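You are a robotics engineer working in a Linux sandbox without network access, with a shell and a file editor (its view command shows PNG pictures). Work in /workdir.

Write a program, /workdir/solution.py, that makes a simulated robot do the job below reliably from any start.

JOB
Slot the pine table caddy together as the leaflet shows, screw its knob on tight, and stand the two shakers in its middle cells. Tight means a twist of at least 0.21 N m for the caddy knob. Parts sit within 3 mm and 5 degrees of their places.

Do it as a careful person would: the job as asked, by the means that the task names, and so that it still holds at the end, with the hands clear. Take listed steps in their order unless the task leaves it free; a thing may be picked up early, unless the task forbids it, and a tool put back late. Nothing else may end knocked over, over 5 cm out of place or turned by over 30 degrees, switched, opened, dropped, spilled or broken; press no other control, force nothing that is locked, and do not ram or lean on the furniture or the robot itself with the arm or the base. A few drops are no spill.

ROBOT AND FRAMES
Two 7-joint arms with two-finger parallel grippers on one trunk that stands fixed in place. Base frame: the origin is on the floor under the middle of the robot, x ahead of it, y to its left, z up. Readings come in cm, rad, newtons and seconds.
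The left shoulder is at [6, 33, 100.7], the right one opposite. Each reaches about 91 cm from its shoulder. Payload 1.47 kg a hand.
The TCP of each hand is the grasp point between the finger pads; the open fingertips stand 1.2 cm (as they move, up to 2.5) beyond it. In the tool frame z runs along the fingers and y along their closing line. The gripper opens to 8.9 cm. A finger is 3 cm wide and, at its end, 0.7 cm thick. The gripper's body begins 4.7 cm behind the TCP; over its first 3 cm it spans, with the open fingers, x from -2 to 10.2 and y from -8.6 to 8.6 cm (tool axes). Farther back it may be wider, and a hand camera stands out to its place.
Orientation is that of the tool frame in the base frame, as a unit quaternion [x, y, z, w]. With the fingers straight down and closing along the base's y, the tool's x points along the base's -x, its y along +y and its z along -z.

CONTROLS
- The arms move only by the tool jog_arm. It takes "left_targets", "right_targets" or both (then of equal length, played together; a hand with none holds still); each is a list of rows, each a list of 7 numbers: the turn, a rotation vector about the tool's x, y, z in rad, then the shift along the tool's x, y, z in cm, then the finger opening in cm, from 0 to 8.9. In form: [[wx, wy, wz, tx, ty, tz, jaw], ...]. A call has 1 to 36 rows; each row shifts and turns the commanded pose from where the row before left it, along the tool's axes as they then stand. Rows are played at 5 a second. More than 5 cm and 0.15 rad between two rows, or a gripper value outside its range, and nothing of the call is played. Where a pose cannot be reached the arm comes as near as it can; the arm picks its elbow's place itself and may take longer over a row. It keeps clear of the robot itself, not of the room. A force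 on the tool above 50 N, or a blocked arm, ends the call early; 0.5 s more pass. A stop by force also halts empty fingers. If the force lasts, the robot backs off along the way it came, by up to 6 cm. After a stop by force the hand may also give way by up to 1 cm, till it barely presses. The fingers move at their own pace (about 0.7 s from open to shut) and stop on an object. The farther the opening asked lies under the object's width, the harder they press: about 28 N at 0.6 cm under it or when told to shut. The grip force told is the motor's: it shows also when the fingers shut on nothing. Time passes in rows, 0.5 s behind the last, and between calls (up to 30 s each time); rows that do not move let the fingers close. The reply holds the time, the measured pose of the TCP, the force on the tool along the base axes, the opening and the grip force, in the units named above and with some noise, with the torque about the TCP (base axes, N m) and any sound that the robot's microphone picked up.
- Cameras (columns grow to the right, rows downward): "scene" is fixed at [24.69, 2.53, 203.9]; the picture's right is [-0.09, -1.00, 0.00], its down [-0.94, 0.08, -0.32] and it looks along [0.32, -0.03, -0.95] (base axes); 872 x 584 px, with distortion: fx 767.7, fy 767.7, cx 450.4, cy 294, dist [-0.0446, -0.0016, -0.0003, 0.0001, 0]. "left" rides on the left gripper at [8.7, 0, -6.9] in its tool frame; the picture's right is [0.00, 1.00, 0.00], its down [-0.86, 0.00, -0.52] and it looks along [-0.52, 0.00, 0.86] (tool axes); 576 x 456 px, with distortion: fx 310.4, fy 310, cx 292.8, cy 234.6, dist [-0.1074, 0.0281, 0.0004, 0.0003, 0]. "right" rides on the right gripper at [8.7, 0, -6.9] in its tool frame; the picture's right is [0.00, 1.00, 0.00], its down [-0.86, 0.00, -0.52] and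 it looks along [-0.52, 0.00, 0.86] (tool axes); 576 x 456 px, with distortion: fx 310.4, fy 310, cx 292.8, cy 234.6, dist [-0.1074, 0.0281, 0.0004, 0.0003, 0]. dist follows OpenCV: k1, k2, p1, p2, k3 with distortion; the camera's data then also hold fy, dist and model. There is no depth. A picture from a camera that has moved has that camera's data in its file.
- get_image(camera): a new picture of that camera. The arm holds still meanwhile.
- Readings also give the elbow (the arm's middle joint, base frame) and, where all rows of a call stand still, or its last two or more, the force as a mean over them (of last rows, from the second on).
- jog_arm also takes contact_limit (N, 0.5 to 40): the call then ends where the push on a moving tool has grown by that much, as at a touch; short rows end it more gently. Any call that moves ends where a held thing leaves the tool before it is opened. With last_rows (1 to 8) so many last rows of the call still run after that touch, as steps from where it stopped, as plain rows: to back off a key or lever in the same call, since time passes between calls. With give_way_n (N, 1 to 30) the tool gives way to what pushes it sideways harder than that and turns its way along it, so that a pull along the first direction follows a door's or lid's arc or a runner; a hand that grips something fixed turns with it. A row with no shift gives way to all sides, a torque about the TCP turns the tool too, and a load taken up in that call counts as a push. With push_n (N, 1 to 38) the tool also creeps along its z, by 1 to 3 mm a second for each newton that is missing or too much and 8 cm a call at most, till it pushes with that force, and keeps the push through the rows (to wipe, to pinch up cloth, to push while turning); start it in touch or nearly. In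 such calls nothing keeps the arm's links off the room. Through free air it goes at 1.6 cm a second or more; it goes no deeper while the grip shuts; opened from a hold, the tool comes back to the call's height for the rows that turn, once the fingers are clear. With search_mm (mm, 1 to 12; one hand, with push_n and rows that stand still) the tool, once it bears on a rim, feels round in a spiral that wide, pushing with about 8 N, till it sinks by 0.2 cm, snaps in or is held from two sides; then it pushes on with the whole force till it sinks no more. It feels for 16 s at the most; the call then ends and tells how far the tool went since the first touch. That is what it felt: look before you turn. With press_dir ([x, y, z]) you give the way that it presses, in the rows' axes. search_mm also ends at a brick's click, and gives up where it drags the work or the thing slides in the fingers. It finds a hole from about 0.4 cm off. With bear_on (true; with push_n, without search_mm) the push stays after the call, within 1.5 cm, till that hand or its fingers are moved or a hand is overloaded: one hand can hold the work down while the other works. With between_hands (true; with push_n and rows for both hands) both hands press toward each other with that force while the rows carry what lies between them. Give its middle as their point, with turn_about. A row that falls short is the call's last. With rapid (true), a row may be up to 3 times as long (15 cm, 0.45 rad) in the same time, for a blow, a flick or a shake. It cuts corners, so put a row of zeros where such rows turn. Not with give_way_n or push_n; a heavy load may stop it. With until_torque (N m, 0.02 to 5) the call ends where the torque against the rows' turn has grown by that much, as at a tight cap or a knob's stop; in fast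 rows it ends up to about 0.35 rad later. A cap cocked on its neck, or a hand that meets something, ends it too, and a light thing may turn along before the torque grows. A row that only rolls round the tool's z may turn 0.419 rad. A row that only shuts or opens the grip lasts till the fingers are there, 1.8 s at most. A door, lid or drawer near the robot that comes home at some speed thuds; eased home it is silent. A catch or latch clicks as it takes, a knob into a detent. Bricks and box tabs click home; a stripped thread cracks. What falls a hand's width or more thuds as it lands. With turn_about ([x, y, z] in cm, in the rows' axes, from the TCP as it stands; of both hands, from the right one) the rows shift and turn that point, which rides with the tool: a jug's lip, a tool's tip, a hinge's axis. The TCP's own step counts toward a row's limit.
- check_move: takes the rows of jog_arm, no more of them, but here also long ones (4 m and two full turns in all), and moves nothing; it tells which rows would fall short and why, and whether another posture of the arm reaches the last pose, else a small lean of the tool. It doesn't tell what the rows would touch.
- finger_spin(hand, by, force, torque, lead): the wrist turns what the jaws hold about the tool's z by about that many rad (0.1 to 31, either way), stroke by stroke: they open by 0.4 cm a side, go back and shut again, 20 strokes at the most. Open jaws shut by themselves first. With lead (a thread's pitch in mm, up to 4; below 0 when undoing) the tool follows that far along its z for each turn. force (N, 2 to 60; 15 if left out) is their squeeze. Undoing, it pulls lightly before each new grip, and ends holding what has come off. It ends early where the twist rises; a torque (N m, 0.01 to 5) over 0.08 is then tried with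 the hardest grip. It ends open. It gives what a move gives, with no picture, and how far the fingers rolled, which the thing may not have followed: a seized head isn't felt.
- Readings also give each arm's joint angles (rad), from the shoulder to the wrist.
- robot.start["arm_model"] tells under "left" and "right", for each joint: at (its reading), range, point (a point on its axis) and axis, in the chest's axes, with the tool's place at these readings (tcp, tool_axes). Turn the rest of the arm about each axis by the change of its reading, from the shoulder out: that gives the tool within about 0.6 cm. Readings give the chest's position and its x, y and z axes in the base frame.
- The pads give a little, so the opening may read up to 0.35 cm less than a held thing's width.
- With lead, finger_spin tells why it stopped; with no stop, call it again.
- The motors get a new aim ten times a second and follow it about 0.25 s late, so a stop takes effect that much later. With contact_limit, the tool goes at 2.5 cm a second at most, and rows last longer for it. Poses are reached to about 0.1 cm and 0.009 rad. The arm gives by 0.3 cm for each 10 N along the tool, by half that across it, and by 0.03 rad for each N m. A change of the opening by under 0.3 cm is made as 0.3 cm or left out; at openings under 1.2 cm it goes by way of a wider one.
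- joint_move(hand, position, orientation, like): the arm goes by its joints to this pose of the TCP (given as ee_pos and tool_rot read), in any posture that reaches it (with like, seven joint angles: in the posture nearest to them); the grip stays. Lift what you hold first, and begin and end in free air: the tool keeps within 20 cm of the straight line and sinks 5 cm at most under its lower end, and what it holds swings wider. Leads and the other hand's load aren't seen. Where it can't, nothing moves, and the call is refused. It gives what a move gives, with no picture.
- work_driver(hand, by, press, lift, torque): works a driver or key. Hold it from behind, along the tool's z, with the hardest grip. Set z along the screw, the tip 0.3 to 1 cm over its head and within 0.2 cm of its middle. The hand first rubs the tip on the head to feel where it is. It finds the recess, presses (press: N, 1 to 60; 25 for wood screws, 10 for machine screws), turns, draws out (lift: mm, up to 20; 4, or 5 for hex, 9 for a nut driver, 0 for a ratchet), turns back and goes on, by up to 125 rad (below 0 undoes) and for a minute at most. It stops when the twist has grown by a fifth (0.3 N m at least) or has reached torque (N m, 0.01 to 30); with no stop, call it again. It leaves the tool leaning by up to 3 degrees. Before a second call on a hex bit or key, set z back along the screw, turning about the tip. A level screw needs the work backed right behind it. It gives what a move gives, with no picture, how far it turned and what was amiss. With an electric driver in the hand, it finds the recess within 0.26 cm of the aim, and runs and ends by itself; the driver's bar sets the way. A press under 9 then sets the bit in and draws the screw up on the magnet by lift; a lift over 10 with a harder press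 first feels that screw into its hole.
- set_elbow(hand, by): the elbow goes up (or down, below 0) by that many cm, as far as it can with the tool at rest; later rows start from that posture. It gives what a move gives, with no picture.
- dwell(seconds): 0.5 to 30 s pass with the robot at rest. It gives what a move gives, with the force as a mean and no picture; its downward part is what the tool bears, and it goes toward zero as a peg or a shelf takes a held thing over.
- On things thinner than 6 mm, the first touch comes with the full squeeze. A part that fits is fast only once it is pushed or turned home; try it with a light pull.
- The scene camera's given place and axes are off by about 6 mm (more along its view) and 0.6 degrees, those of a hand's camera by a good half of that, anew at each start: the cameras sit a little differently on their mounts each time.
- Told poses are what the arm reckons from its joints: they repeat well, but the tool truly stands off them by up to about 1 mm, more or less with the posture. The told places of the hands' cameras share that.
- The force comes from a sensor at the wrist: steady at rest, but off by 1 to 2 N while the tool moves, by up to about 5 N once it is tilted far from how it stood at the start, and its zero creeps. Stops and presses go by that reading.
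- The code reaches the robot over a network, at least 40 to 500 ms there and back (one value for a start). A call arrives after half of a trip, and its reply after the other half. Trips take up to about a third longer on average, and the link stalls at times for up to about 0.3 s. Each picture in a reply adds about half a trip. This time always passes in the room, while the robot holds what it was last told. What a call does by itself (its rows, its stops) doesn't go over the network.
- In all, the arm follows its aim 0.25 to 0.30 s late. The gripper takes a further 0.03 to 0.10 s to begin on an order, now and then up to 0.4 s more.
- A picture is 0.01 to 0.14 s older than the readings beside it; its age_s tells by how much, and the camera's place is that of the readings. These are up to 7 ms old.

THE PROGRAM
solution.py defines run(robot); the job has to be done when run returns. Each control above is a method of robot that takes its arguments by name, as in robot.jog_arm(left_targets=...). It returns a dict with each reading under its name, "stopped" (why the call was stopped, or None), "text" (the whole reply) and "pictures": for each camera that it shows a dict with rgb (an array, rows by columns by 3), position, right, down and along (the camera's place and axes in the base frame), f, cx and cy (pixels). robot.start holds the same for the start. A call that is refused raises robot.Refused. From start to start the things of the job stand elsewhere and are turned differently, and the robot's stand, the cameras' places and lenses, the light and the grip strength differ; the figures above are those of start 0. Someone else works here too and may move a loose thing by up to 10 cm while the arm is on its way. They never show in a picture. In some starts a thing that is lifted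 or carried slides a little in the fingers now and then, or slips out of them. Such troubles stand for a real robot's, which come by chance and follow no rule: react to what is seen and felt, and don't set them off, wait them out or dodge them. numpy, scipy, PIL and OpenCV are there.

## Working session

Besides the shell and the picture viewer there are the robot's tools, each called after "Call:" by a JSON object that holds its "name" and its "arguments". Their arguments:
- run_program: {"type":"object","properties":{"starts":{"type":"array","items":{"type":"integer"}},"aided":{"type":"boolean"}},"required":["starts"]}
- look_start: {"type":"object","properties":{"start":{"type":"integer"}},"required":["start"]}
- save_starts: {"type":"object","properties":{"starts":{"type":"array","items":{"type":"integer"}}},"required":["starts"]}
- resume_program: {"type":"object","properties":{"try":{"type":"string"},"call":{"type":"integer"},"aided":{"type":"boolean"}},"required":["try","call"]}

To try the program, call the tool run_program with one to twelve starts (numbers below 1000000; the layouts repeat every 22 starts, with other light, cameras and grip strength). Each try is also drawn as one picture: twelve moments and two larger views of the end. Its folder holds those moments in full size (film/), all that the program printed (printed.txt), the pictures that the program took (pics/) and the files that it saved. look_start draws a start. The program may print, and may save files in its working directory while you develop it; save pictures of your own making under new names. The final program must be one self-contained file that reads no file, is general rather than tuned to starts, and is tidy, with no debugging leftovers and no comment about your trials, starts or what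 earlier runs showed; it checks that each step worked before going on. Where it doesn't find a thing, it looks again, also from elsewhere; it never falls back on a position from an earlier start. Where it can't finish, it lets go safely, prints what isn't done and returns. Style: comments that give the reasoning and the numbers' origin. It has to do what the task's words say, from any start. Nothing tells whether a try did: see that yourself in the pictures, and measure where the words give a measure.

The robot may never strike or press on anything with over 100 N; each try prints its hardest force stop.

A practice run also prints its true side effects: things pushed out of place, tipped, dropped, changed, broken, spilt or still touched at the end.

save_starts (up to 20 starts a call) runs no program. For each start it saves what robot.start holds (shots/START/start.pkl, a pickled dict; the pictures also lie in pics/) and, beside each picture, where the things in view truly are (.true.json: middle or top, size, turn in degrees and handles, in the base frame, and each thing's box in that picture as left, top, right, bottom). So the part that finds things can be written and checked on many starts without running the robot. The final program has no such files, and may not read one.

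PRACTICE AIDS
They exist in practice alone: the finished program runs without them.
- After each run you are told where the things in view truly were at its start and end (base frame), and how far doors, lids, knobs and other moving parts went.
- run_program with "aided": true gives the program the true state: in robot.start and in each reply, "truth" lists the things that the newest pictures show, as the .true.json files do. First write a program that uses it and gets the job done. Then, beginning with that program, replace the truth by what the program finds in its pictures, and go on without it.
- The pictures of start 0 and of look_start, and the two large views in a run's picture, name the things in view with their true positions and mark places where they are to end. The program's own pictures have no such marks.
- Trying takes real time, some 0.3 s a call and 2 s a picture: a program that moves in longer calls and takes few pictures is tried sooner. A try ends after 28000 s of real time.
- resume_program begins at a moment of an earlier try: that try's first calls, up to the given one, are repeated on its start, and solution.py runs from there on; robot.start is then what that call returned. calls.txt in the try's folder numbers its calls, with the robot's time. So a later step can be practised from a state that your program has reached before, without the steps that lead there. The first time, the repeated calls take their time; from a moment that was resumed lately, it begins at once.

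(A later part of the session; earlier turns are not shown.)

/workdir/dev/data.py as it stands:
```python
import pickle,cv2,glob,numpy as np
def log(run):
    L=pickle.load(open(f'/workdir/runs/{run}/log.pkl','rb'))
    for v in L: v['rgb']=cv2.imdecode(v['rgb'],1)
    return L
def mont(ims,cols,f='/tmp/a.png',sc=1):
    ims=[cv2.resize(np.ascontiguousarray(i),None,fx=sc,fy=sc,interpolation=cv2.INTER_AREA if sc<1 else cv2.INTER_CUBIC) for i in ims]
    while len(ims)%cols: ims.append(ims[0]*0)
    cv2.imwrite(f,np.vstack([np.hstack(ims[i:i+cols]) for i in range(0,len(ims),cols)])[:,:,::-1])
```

```bash
cd /workdir; cat src/80_job.py; cat dev/wrap.py; cat dev/inject.py; cat dev/build.sh
```

```text
# ---------------------------------------------------------------- the job

ON_POST = 0.9       # how far the knob slides onto the post before the thread begins
PITCH = 0.1         # of that thread
TIGHT = 0.3         # N m: well over the 0.21 asked for, and under the 0.44 at which the pads slip
CELL_AT = 3.55      # a middle cell's centre, half way between middle rail and side rail
CADDY = [block(-12, 12, -8.5, 8.5, 0, 8.6)]


class Job(Handling):

    def __init__(self, robot):
        super().__init__(robot)
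        self.site = None        # the room that the caddy will take up

    # -- making room

    def choose_site(self):
        """Where on the cutting board the caddy is built: across the robot, between the racks,
        and near enough for the far rail, the last cross board and the far cell."""
        scene, (left, right) = self.scene, self.arms
        loose = [scene.mat, scene.floor, scene.knob, *scene.shakers]
        options = []
        for x, y in itertools.product(np.arange(-7.4, 4), np.arange(-12, 12.1, 0.5)):
            site = Body("site", CADDY, scene.mat.out((x, y, 0)), scene.mat.R @ spin(np.pi / 2))
            if scene.clearance(site.carry(site.balls), loose) < 1.5:
                continue
            rail = Frame(site.out((0, -RAIL_AT, 8)), site.R @ tool_axes(np.pi, 30 * DEG))
            cross = Frame(site.out((10.2, 0, 13)), site.R @ tool_axes(-np.pi / 2, 35 * DEG))
            cell = Frame(site.out((0, -CELL_AT, 19.5)), tool_axes(0))
            spare = min(left.spare(rail), right.spare(cross), max(a.spare(cell) for a in self.arms))
            crowd = sum(self.in_the_way(b, site) for b in loose[2:])
            options.append((min(spare, 1.5) + 0.1 * spare - 0.5 * crowd, site))
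        if not options:
            raise Trouble("there is no room to build the caddy")
        self.site = max(options, key=lambda option: option[0])[1]

    @staticmethod
    def in_the_way(body, site):
        """Whether a loose thing is too near the caddy for the hands to work on either."""
        balls = body.world().carry(body.balls)
        return (site.distance(balls[:, :3]) - balls[:, 3]).min() < 2.8

    def spots(self, body, arms):
        """Free places on the cutting board or beside it, from where one of the arms can go on."""
        scene, options = self.scene, []
        ignore = [scene.mat, body]
        for x, y in itertools.product(np.arange(-13.5, 12, 1.5), np.arange(-49.5, 50, 1.5)):
            if 33.5 < abs(y) < 40:      # not on the cutting board's rim
                continue
            point = scene.mat.out((x, y, 0))
            point[2] = scene.support(point)
            # The knob is laid pointing away, so it can't roll toward the table's edge.
            pose = lying(body, 0).moved(point) if body is scene.knob else Frame(point)
            if body is scene.knob and x < -11.5:
                continue
            body_balls = pose.carry(body.balls)
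            room = min(scene.clearance(body_balls, ignore),
                       (self.site.distance(body_balls[:, :3]) - body_balls[:, 3]).min() - 2)
            spare = max(arm.spare(Frame(point + 13 * EZ, tool_axes(0))) for arm in arms)
            if room > 1.2:
                cost = 0.6 * (4 - min(room, 4)) + 0.8 * (1.5 - min(spare, 1.5))
                options.append((cost + 0.01 * norm(point - self.site.t), pose))
        goals = []
        for cost, pose in sorted(options, key=lambda option: option[0]):
            if all(norm(pose.t - goal.pose.t) > 2.9 for goal in goals) and len(goals) < 120:
                goals += [Goal(p, 1, cost) for p in ([pose] if body is scene.knob else turns(pose, 18))]
        return goals

    def put_aside(self, body, arms=None):
        if not self.set_down(body, lambda: self.spots(body, arms or self.arms)):
            raise Trouble(f"there is no way to put the {body.name} aside")

    def cell_arms(self):
        """The arm that reaches straight down into the far cell best, as a list."""
        cell = Frame(self.site.out((0, -CELL_AT, 19.5)), tool_axes(0))
        return [max(self.arms, key=lambda arm: arm.spare(cell))]

    def place_floor(self):
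        scene = self.scene
        self.choose_site()
        for _ in range(6):
            crowd = [b for b in (*scene.shakers, scene.knob) if self.in_the_way(b, self.site)]
            shift, _ = scene.floor.apart(self.site)
            askew = abs(wrap(heading(scene.floor.R[:, 0]) - heading(self.site.R[:, 0]), np.pi))
            if crowd:
                self.put_aside(crowd[0], None if crowd[0] is scene.knob else self.cell_arms())
            elif shift < 0.8 and askew < 4 * DEG:
                # The floor is the same turned by half; its axes are taken as those of the site.
                if scene.floor.R[:, 0] @ self.site.R[:, 0] < 0:
                    scene.floor.put(scene.floor @ Frame(R=spin(np.pi)))
                self.site.put(scene.floor.world(), scene.floor)
                return
            elif not self.set_down(scene.floor, lambda: [Goal(p, 1, 0) for p in turns(self.site, 2)]):
                raise Trouble("the caddy floor is out of reach")
        raise Trouble("the caddy floor doesn't stay in its place")

    # -- the leaflet's steps; seats are in the floor's axes (x to the left, y toward the robot)

    def place_board(self, board, place, yaw, entry):
        seat = Frame(place, spin(yaw), self.scene.floor)
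        for _ in range(3):
            if self.fit_in(board, [Goal(p, entry, 0) for p in turns(seat, 2)]):
                return
            if board.tipped:
                self.drag(board)
        raise Trouble(f"the {board.name} is out of reach")

    def place_side_rail(self, k):
        """The far one first; its tabs go 1 cm into the floor."""
        place = (0, (-RAIL_AT, RAIL_AT)[k], FLOOR_THICK - TAB)
        self.place_board(self.scene.side_rails[1 - k], place, 0, TAB)

    def place_cross_board(self, k):
        """It meets the side rails 4.6 cm above the floor."""
        place = (-CROSS_AT[k], 0, FLOOR_THICK)
        self.place_board(self.scene.cross_boards[k], place, np.pi / 2, 4.6)

    def place_middle_rail(self):
        self.place_board(self.scene.middle_rail, (0, 0, FLOOR_THICK), 0, POST_TOP - FLOOR_THICK)

    def bring(self, body, goals, arms, **options):
        """Fit a loose thing in; if no arm can do that in one go, by way of a place between."""
        for _ in range(3):
            if self.fit_in(body, goals, **options):
                return
            self.put_aside(body, arms)
        raise Trouble(f"the {body.name} is out of reach")

    def place_knob(self):
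        seat = Frame(EZ * (POST_TOP - ON_POST), parent=self.scene.floor)
        self.bring(self.scene.knob, [Goal(p, ON_POST, 0) for p in turns(seat, 24)], self.arms)

    def place_shaker(self, k):
        """The far cell first, for the shaker that is nearer to the arm that can reach it."""
        scene, arms = self.scene, self.cell_arms() if k == 0 else self.arms
        free = [b for b in scene.shakers if not b.home]
        seat = Frame((0, (-CELL_AT, CELL_AT)[k], FLOOR_THICK), parent=scene.floor)
        # One that is in a hand, or was left on the caddy, comes first.
        body = min(free, key=lambda b: (b.parent is None, not self.in_the_way(b, self.site),
                                        not stands(b), norm(b.middle() - arms[0].shoulder)))
        if not stands(body) and body.parent is None:
            self.put_aside(body, arms)
        # In the cell's middle the glass would graze the knob's bulb on its way down.
        self.bring(body, [Goal(p, 7.2, 0) for p in turns(seat, 36)], arms, aside=0.45)

    # -- screwing the knob on

    def holds(self, arm):
        """Grips on an arm's own side that keep the caddy from turning: the end of the outer cross
        board that sticks out toward the robot, or the end of the middle rail."""
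        floor, s = self.scene.floor.world(), arm.sign
        for tilt in (45, 55, 70):
            for place, yaw, width, cost in (((10.2 * s, 10.0, 6.8), -90, 0.8, 0),
                                            ((9.6 * s, 0, 9.3), 90 + 90 * s, 1.4, 0.5)):
                pose = floor @ Frame(place, tool_axes(yaw * DEG, tilt * DEG))
                yield Grip(pose, pose.t, width, width + 2.0, cost)

    def plan_screwing(self):
        """The turning arm, the other arm's grip, and the first and last yaw of a stroke."""
        scene, options = self.scene, []
        top = scene.knob.world().out(6.1 * EZ)
        arm = max(self.arms, key=lambda a: a.spare(Frame(top, tool_axes(0))))
        yaws = arm.azimuth(top) + np.arange(130, -131, -13) * DEG
        hands = [arm.balls(Frame(top, tool_axes(yaw)), gap=4.5) for yaw in yaws]
        for grip in self.holds(arm.other):
            cost = (grip.cost + arm.other.strain([grip.pose], 4)[0] + self.crowding(
                arm.other, grip.pose, (grip.width, grip.opening), scene.family(scene.floor)))
            holder = arm.other.balls(grip.pose, gap=grip.width)
            free = [between(hand, holder) > APART for hand in hands]
            runs = [list(run) for ok, run in itertools.groupby(range(len(yaws)), free.__getitem__) if ok]
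            run = max(runs, key=len, default=[])
            if len(run) > 8:
                options.append((cost - 0.1 * len(run), grip, yaws[run[0]], yaws[run[-1]]))
        cost, *choice = min(options, key=lambda option: option[0], default=[np.inf])
        if cost == np.inf:
            raise Trouble("there is no way to hold the caddy while its knob is turned")
        return arm, *choice

    def hold_caddy(self, arm, grip):
        floor = self.scene.floor
        own = floor.world().inverse() @ grip.pose
        self.travel(arm, grip.pose.moved(6 * EZ), OPEN)
        if not self.sees(floor, [arm.look()]):
            raise Trouble("the caddy isn't where it was")
        pose = floor.world() @ own
        arm.jaw = grip.opening
        arm.go(pose.moved(5 * EZ))
        if arm.feel(pose, 6, 0.5, 0.2) > 0.3:
            raise Trouble("the holding hand met the caddy too soon")
        arm.set_jaw(0)
        if abs(arm.gap - grip.width) > 0.3:
            raise Trouble("the holding hand didn't get hold of the caddy")

    def stroke(self, arm, start, angle, step, **options):
        """Grip the knob, turn it by an angle, let go and turn back; returns (turned, stopped)."""
        arm.set_jaw(0)
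        if not 2.6 < arm.gap < 3.4:
            raise Trouble("the knob isn't between the fingers")
        count, before = int(np.ceil(abs(angle) / step)), arm.twist(arm.tool)
        row = vec(0, 0, 1, 0, 0, PITCH / (2 * np.pi)) * angle / count
        stopped = arm.play([row] * count, **options)
        turned = before - arm.twist(arm.tool)
        arm.set_jaw(4.5)
        back = arm.twist(arm.tool) - arm.twist(start)
        count = int(np.ceil(abs(back) / 0.38)) or 1
        arm.play([vec(0, 0, back / count, 0, 0, 0)] * count + [np.zeros(6)])
        # The hand may have given way; put it over the post again, at the height it has come to.
        start = Frame(np.r_[start.t[:2], arm.tool.t[2]], start.R)
        if not arm.at(start, 0.08, DEG):
            arm.go(start)
        return turned, "torque" in stopped

    def tighten_knob(self):
        scene, knob = self.scene, self.scene.knob
        if not knob.home:
            self.place_knob()
        arm, grip, first, last = self.plan_screwing()
        self.withdraw(arm)
        self.hold_caddy(arm.other, grip)
        height = 6.1 + knob.t[2]
        self.travel(arm, arm.leaned(Frame(scene.floor.out(EZ * (height + 5)), tool_axes(first))), OPEN)
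        if not self.sees(knob, [arm.look()]):
            knob.put(knob.world())
            knob.home = None
            raise Trouble("the knob isn't on its post")
        start = Frame(scene.floor.out(EZ * height), tool_axes(first))
        arm.jaw = 5.0
        arm.go(arm.path(arm.tool.world(), start.moved(3 * EZ)))
        if arm.feel(start, 6, 0.5, 0.2) > 0.3:
            raise Trouble("the turning hand met the knob too soon")
        # The thread is six turns long. A push sets it in; quick strokes end as the twist rises.
        total, stopped = self.stroke(arm, start, first - last, 0.3, push_n=5)
        while not stopped and total < 10 * 2 * np.pi:
            turned, stopped = self.stroke(arm, start, first - last, 0.36, until_torque=0.2)
            total += max(turned, 0.5)
        # The reading at rest relaxes, so tight means: a fresh grip meets that twist again at once.
        tight = False
        for _ in range(6 if stopped else 0):
            turned, stopped = self.stroke(arm, start, 1.5, 0.1, until_torque=TIGHT)
            tight = stopped and turned < 0.4
            if tight:
                break
        self.let_go_of_all()
        seat = Frame(EZ * (FLOOR_THICK + scene.middle_rail.high[2]), parent=scene.floor)
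        knob.put(seat.world(), scene.floor)
        if not tight:
            raise Trouble("the knob doesn't get tight")
        if not self.verify(arm, knob, seat):
            raise Trouble("the knob doesn't sit on the middle rail")

    # -- the whole

    def steps(self):
        partial = functools.partial
        return [("find the parts", self.survey),
                ("lay the caddy floor ready", self.place_floor),
                *[(f"slot in side rail {k + 1}", partial(self.place_side_rail, k)) for k in range(2)],
                *[(f"slot in cross board {k + 1}", partial(self.place_cross_board, k)) for k in range(4)],
                ("slot in the middle rail", self.place_middle_rail),
                ("put the knob on the post", self.place_knob),
                ("screw the knob tight", self.tighten_knob),
                *[(f"stand shaker {k + 1} in its cell", partial(self.place_shaker, k)) for k in range(2)]]

    def attempt(self, name, step):
        """Do a step; after trouble, get clear, take stock and try again."""
        self.failures, self.shunned = 0, []
        for count in range(7):
            try:
                if count and step != self.survey:
                    self.let_go_of_all()
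                    self.take_stock()
                step()
                return True
            except Dropped as slip:
                self.lose(slip.body)
                print(f"{name}: {slip}")
            except Trouble as trouble:
                self.failures += 1
                print(f"{name}: {trouble}")
        return False

    def finish(self):
        """Put back what is still held, and take the hands away."""
        for arm in self.arms:
            with contextlib.suppress(Trouble):
                if arm.held:
                    self.travel(arm, arm.leaned(arm.taken_at.moved(3.5 * EZ)))
                    arm.feel(arm.over_source(self.scene.top() - MAT_THICK - 0.5), 5, enough=0.8)
                    self.release(arm)
        with contextlib.suppress(Trouble):
            self.let_go_of_all()
            for arm in self.arms:
                self.withdraw(arm)


def run(robot):
    job = Job(robot)
    steps = job.steps()
    while steps and job.attempt(*steps[0]):
        steps.pop(0)
    job.finish()
    print("Not done: " + "; ".join(name for name, _ in steps) if steps else "The caddy is done.")


# ---- DEV LOGGING
import pickle as _pk, traceback as _tb, time as _time, builtins as _bi
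class _Log:
    def __init__(s, robot):
        s.r=robot; s.start=robot.start; s.Refused=robot.Refused; s.L=[('start',{},s.pack(robot.start))]; s.f=open('trace.txt','w'); s.t=0
    def pack(s,d):
        d=dict(d); d['pictures']={k:dict(p,rgb=cv2.imencode('.png',np.asarray(p['rgb']))[1]) for k,p in (d.get('pictures') or {}).items()}; return d
    def note(s,*a): _bi.print(len(s.L)-1,'t%.0f'%s.t,*a,file=s.f,flush=True)
    def __getattr__(s,name):
        def call(**k):
            who='>'.join(f.name for f in _tb.extract_stack()[:-1] if f.name not in ('run','_run','attempt','call','play','<module>','<listcomp>') and 'solution' in f.filename)
            try: r=getattr(s.r,name)(**k)
            except s.Refused as e:
                s.L.append((name,k,str(e))); s.note(name,'REFUSED',e); raise
            s.L.append((name,k,s.pack(r if name=='get_image' else dict(r,pictures=None)))); s.t=r.get('time',s.t)
            h=k.get('hand') or k.get('camera') or ('left' if 'left_targets' in k else 'right')
            if name=='get_image': s.note('pic',h[0],who); return r
            f=lambda v:' '.join('%.2f'%x for x in v)
            s.note(name[:3],h[0],who,{a:b for a,b in k.items() if a in('contact_limit','until_torque','push_n')} or '','p',f(r[h+'_ee_pos']),'g',r[h+'_finger_gap'],'F',f(r[h+'_wrist_force']),'Tz',r[h+'_torque'][2],'q',f(r[h+'_joint angles']),'STOP '+r['stopped'][:50] if r['stopped'] else '',*[l for l in r['text'].split('\n') if 'sound' in l.lower() or 'heard' in l.lower()])
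            return r
        return call
_run=run
def run(robot):
    global print
    R=_Log(robot)
    def print(*a): _bi.print(len(R.L)-1,*a); R.note('PRINT',*a)
    att=Job.attempt
    def attempt(self,name,step):
        ok=att(self,name,step); R.note('==',name,ok); return ok
    Job.attempt=attempt
    try: _run(R)
    except Exception: _bi.print(_tb.format_exc()[-1500:])
    finally:
        _pk.dump(R.L,open('log.pkl','wb')); _bi.print('time',R.t,'calls',len(R.L))


# ---- DEV: injected drops
_play=Arm.play; _hold=Arm.hold; _INJ={'steps':None,'k':0,'left':None}
_att0=Job.attempt
def _attempt(self,name,step):
    if _INJ['steps'] is None:
        rob=self.arms[0].robot; rng=_INJ['rng']=np.random.default_rng(int(np.asarray(rob.start['pictures']['scene']['rgb']).sum()))
        _INJ['steps']=[int(rng.integers(2,9))]*(rng.random()<PB)+[9]*(rng.random()<PK)+[int(rng.integers(11,13))]*(rng.random()<PS); print('INJECT',_INJ['steps'])
    _INJ['k']=[n for n,_ in self.steps()].index(name); return _att0(self,name,step)
Job.attempt=_attempt
def _hold2(self,body,point):
    _hold(self,body,point)
    if _INJ['k'] in _INJ['steps']: _INJ['steps'].remove(_INJ['k']); _INJ['left']=int(_INJ['rng'].integers(8,24))
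Arm.hold=_hold2
def _play2(self,rows,**o):
    if self.held and _INJ['left'] is not None and not o:
        if len(rows)<=_INJ['left']: _INJ['left']-=len(rows)
        else:
            n=_INJ['left']; _INJ['left']=None
            R=[[*map(float,r),0.0 if i<n else min(self.gap+1.2,8.9)] for i,r in enumerate([*rows,np.zeros(6)][:n+2])]
            self.robot.jog_arm(**{self.side+'_targets':R}); self.robot.dwell(seconds=0.5)
            return self.call('jog_arm',**{self.side+'_targets':[[0.0]*7]*4})
    return _play(self,rows,**o)
Arm.play=_play2
PB,PK,PS=0.7,0.5,0.3
#!/bin/bash
cd /workdir; cat src/*.py > solution.py; [ "$1" = final ] || cat dev/wrap.py >> solution.py; [ "$1" = inject ] && cat dev/inject.py >> solution.py; python -m py_compile solution.py && wc -l solution.py
```

```bash
cd /workdir; cat dev/ed.py; cat dev/replay.py; cat dev/tr.sh; ls runs | tail -40 | tr '\n' ' '
```

```text
def sub(f,a,b,n=1):
    s=open(f).read(); assert s.count(a)>=1,('missing',f,a); assert n!=1 or s.count(a)==1,('many',f,a,s.count(a)); open(f,'w').write(s.replace(a,b))
def cut(f,a,b,new):
    s=open(f).read(); assert s.count(a)==1,('cut',f,a,s.count(a)); i=s.index(a); j=s.index(b,i+1) if b else len(s); open(f,'w').write(s[:i]+new+s[j:])
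G,P,V,S,A,C,H,J=['/workdir/src/'+x for x in ('10_geometry.py','20_parts.py','30_vision.py','40_scene.py','50_arm.py','60_crew.py','70_handling.py','80_job.py')]; M='/workdir/dev/mock.py'
"""exec this; job,R=replay('016_start0',upto) runs the *current or logged* program on logged replies till call `upto` is asked for"""
import sys,glob,pickle,os,time
os.environ['OMP_NUM_THREADS']=os.environ['OPENBLAS_NUM_THREADS']='1'
sys.path.insert(0,'/workdir/dev')
from data import mont
class Stop(BaseException): pass
class Rep:
    class Refused(Exception): pass
    def __init__(s,run,upto):
        s.L=pickle.load(open(glob.glob(f'/workdir/runs/{run}/log.pkl')[0],'rb')); s.n=0; s.upto=upto; s.start=s.un(s.L[0][2]); s.truth={}
    def un(s,d):
        import cv2
        d=dict(d); d['pictures']={k:dict(p,rgb=cv2.imdecode(p['rgb'],1)) for k,p in d['pictures'].items()}; return d
    def __getattr__(s,name):
        def call(**k):
            if s.n+1>=min(s.upto,len(s.L)) or s.L[s.n+1][0]!=name:
                f=sys._getframe(); s.stack={}
                while f: s.stack.setdefault(f.f_code.co_name,dict(f.f_locals)); f=f.f_back
                print('stop at',s.n+1,name); raise Stop
            s.n+=1; r=s.L[s.n][2]
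            if isinstance(r,str): raise s.Refused(r)
            if name=='get_image': s.seen=r.get('truth')
            return s.un(r)
        return call
def load(run=None):
    if run: exec(compile(open(f'/workdir/runs/{run}/solution.py').read().replace('# ---- DEV LOGGING','_=r"""').replace("_bi.print('time',R.t,'calls',len(R.L))",'"""'),'sol','exec'),globals())
    else:
        for f in sorted(glob.glob('/workdir/src/[1-9]*.py')): exec(compile(open(f).read(),f,'exec'),globals())
    np.set_printoptions(precision=2,suppress=True,linewidth=170); cv2.setNumThreads(1)
def replay(run,upto,hook=None):
    R=Rep(run,upto); job=Job(R)
    if hook: hook(job,R)
    try:
        for st in job.steps():
            if not job.attempt(*st): break
    except Stop: pass
    return job,R
def overlay(V,bodies,others=(),sc=1.5):
    im=cv2.resize(V.rgb.astype('u1'),None,fx=sc,fy=sc,interpolation=cv2.INTER_CUBIC)
    e=Edges(V,bodies,others,4); a=e.agreement()
    for (u,v),x in zip(e.uv,a): cv2.circle(im,(int(((u+.5)*sc-.5)*16),int(((v+.5)*sc-.5)*16)),14,(0,0,255) if x>.4 else (255,0,255),-1,cv2.LINE_AA,4)
    return im
def true(R,name,near=None,n=None):
    n=n or R.n
    while n>0:
        r=R.L[n][2]
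        if R.L[n][0]=='get_image':
            ts=r.get('truth') or []; ts=ts if isinstance(ts,list) else sum([v if isinstance(v,list) else v.get('things',[]) for v in ts.values()],[])
            ts=[t for t in ts if name in t['name']]
            if ts: return min(ts,key=lambda t:0 if near is None else norm(np.array(t['centre'])-near))
        n-=1
def bodies_of(s): return [s.mat,s.floor,s.long_rack,s.short_rack,*s.boards,s.knob,*s.shakers]
def state(RUN,upto):
    """job (current src code) in the state the logged program had when it asked for call `upto`; cached"""
    f=f'/tmp/st_{RUN}_{upto}.pkl'
    if not os.path.exists(f):
        load(RUN); job,R=replay(RUN,upto); B=bodies_of(job.scene); par=B+[a.pinch for a in job.arms]
        pickle.dump(([(b.world().t,b.world().R,par.index(b.parent) if b.parent else None,b.home and (b.home.t,b.home.R),b.play,b.tipped,b in job.scene.known) for b in B],[(a.mount.t,a.mount.R,a.pinch.t,a.pinch.R,a.held and B.index(a.held),a.jaw) for a in job.arms],job.site and (job.site.world().t,job.site.world().R)),open(f,'wb'))
    load(); R=Rep(RUN,99999); job=Job(R); R.n=upto-1; B=bodies_of(job.scene); par=B+[a.pinch for a in job.arms]; bs,arms,site=pickle.load(open(f,'rb')); sync(job,R,upto-1)
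    for a,(t,Rm,pt,pR,h,jaw) in zip(job.arms,arms): a.mount.put(Frame(t,Rm)); a.pinch.t,a.pinch.R=pt,pR; a.held=h and B[h]; a.jaw=a.jaw_sent=jaw; a.taken_at=a.tool.world()
    for b,(t,Rm,p,home,play,tip,kn) in zip(B,bs): b.put(Frame(t,Rm),None if p is None else par[p]); b.home=home and Frame(*home); b.play=play; b.tipped=tip
    job.scene.known=[b for b,x in zip(B,bs) if x[-1]]
    if site: job.site=Body('site',CADDY,*site)
    return job,R
def sync(job,R,n):
    while R.L[n][0]=='get_image' or isinstance(R.L[n][2],str): n-=1
    for a in job.arms: a.read(R.L[n][2])
def view_at(job,R,n):
    sync(job,R,n); R.n=n-1; return job.arms[R.L[n][1]['camera']=='right'].look()
def pics(R,a,b): return [(n,R.L[n][1]['camera'][0]) for n in range(a,min(b,len(R.L))) if R.L[n][0]=='get_image']
#!/bin/bash
# dev/tr.sh RUN from to [q]
awk -v a=$2 -v b=$3 '$1>=a && $1<=b' /workdir/runs/$1*/trace.txt | sed -E 's/>_play2//; s/>go>move//; s/>move / /; s/ [a-z_>]*>([a-z_]+>[a-z_]+>[a-z_]+)( |$)/ \1 /; s/ jog//; s/STOP stopped in row [0-9]+ \([a-z ]+\): the f.*/STOPF/; s/\{.contact_limit.: ([0-9]+)\}/c\1/; s/ Tz [-0-9.]+//; s/([0-9]\.[0-9])[0-9]/\1/g; s/ F [-0-9. ]+ q/ q/' | { [ -n "$4" ] && cat || sed -E 's/ q [-0-9. ]+/ /'; } | cut -c1-150
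007_start12 008_start12 009_start12 010_start12 011_start12 012_start12 013_start12 014_start12 015_start0 015_start1 015_start12 015_start3 015_start7 015_start9 016_start0 016_start1 016_start12 016_start7 017_start23 017_start25 017_start27 017_start29 017_start32 017_start34 017_start36 017_start39 017_start40 017_start43 018_start44 018_start45 018_start47 018_start48 018_start50 018_start51 018_start52 018_start55 018_start57 018_start62 018_start64 018_start65 
```

```bash
cd /workdir; cat dev/drops.py; cat dev/batch.sh; wc -l dev/mock.py; grep -l "slipped" runs/*/printed.txt | while read f; do echo "$f: $(grep -c slipped $f) $(grep -h slipped $f | head -3 | cut -c1-90 | tr '\n' '|') -> $(grep -E 'done' $f | tail -1 | cut -c1-50)"; done
```

```text
"""python dev/drops.py START steps=2,3 seeds=0,1,2 [v=1] [pics=1] [pdb=file]: forks the mock at each step and drops that step's part"""
import sys,io,traceback
exec(compile(open('/workdir/dev/mock.py').read().replace("if __name__=='__main__': main()",""),'mock','exec'),globals())
n=int(sys.argv[1]); loud={k:OPT.pop(k) for k in ('v','pics','loud') if k in OPT}; M=Mock(n); job=Job(M); want=[int(x.split(':')[0]) for x in OPT.get('cases',OPT.get('steps','2,3,4,5,6,7,8,9,11,12')).split(',')]
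def child(k,seed,name,step):
    OPT.update(loud); OPT['slip']='all'; M.rng=np.random.default_rng(1000*n+100*k+seed); t0=M.t; c0=time.time(); buf=io.StringIO(); ho=[0]
    f=Job.hand_over
    def hand_over(s,*a): ho[0]+=1; return f(s,*a)
    Job.hand_over=hand_over
    if OPT.get('hook'): globals().update(seed=seed); exec(open(OPT["hook"]).read(),globals())
    if loud.get('v'):
        tr=job.travel
        def travel(arm,goal,jaw=None): print('   travel',M.calls,arm.side,goal.t,'z',goal.R[:,2],arm.held and arm.held.name); tr(arm,goal,jaw)
        job.travel=travel
    with contextlib.redirect_stdout(sys.stdout if loud else buf):
        try: ok=job.attempt(name,step)
        except Exception: print(traceback.format_exc()[-400:]); ok=False
    L=[l.strip().replace(name+': ','') for l in buf.getvalue().split('\n') if l.strip() and not any(w in l for w in ('SLIP','slipped','seated','set down'))]
    print(f'{n} s{k} r{seed}','ok' if ok else 'FAIL','ho%d t%.0f cpu%.0f'%(ho[0],M.t-t0,time.time()-c0),' | '.join(dict.fromkeys(L)).replace('fell to mat ','').replace('axes up ','')[:330],flush=True)
for k,(name,step) in enumerate(job.steps()[:max(want)+1]):
    if k in want:
        for seed in ([int(c.split(':')[1]) for c in OPT['cases'].split(',') if int(c.split(':')[0])==k] if 'cases' in OPT else map(int,OPT.get('seeds','0,1').split(','))):
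            sys.stdout.flush()
            if os.fork()==0: child(k,seed,name,step); os._exit(0)
            os.wait()
    if k<max(want):
        with contextlib.redirect_stdout(io.StringIO()): ok=job.attempt(name,step)
        if not ok: print(n,'parent failed',name); break
#!/bin/bash
# dev/batch.sh TAG "starts" opts...   -> /tmp/mock/TAG_N.txt
t=$1; s=$2; shift 2; mkdir -p /tmp/mock; cd /workdir
echo $s | tr ' ' '\n' | xargs -P 2 -I{} sh -c "timeout 900 python dev/mock.py {} $* > /tmp/mock/${t}_{}.txt 2>&1"
for n in $s; do grep -v -E ' OK t|^   (seated|set down|travel|touch|joint_move)' /tmp/mock/${t}_$n.txt | cut -c1-200 | head -14; done
210 dev/mock.py
runs/017_start25/printed.txt: 2 106 slot in cross board 1: the cross board slipped out of the fingers|228 put the knob on the post: the knob slipped out of the fingers| -> 378 The caddy is done.
runs/017_start36/printed.txt: 1 70 slot in side rail 2: the side rail slipped out of the fingers| -> 160 Not done: slot in side rail 2; slot in cross b
runs/017_start39/printed.txt: 1 45 lay the caddy floor ready: the knob slipped out of the fingers| -> 386 The caddy is done.
runs/018_start44/printed.txt: 1 66 slot in side rail 1: the side rail slipped out of the fingers| -> 259 Not done: slot in side rail 1; slot in side ra
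runs/018_start45/printed.txt: 1 96 slot in cross board 1: the cross board slipped out of the fingers| -> 421 The caddy is done.
runs/018_start47/printed.txt: 3 192 slot in the middle rail: the middle rail slipped out of the fingers|247 put the knob on the post: the knob slipped out of the fingers|378 stand shaker 2 in its cell: the shaker slipped out of the fingers| -> 901 Not done: stand shaker 2 in its cell
runs/018_start48/printed.txt: 1 160 slot in cross board 3: the cross board slipped out of the fingers| -> 404 Not done: screw the knob tight; stand shaker 1
runs/018_start50/printed.txt: 2 87 slot in side rail 2: the side rail slipped out of the fingers|253 put the knob on the post: the knob slipped out of the fingers| -> 379 Not done: put the knob on the post; screw the 
runs/018_start51/printed.txt: 3 161 slot in cross board 4: the cross board slipped out of the fingers|255 put the knob on the post: the knob slipped out of the fingers|387 stand shaker 1 in its cell: the shaker slipped out of the fingers| -> 460 The caddy is done.
runs/018_start52/printed.txt: 1 141 slot in cross board 2: the cross board slipped out of the fingers| -> 269 Not done: slot in cross board 2; slot in cross
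runs/018_start55/printed.txt: 1 31 lay the caddy floor ready: the caddy floor slipped out of the fingers| -> 80 Not done: slot in side rail 1; slot in side rai
runs/018_start57/printed.txt: 3 86 slot in side rail 1: the side rail slipped out of the fingers|305 slot in cross board 3: the cross board slipped out of the fingers|543 stand shaker 2 in its cell: the shaker slipped out of the fingers| -> 624 The caddy is done.
runs/018_start62/printed.txt: 2 206 put the knob on the post: the knob slipped out of the fingers|357 put the knob on the post: the knob slipped out of the fingers| -> 519 Not done: put the knob on the post; screw the 
```

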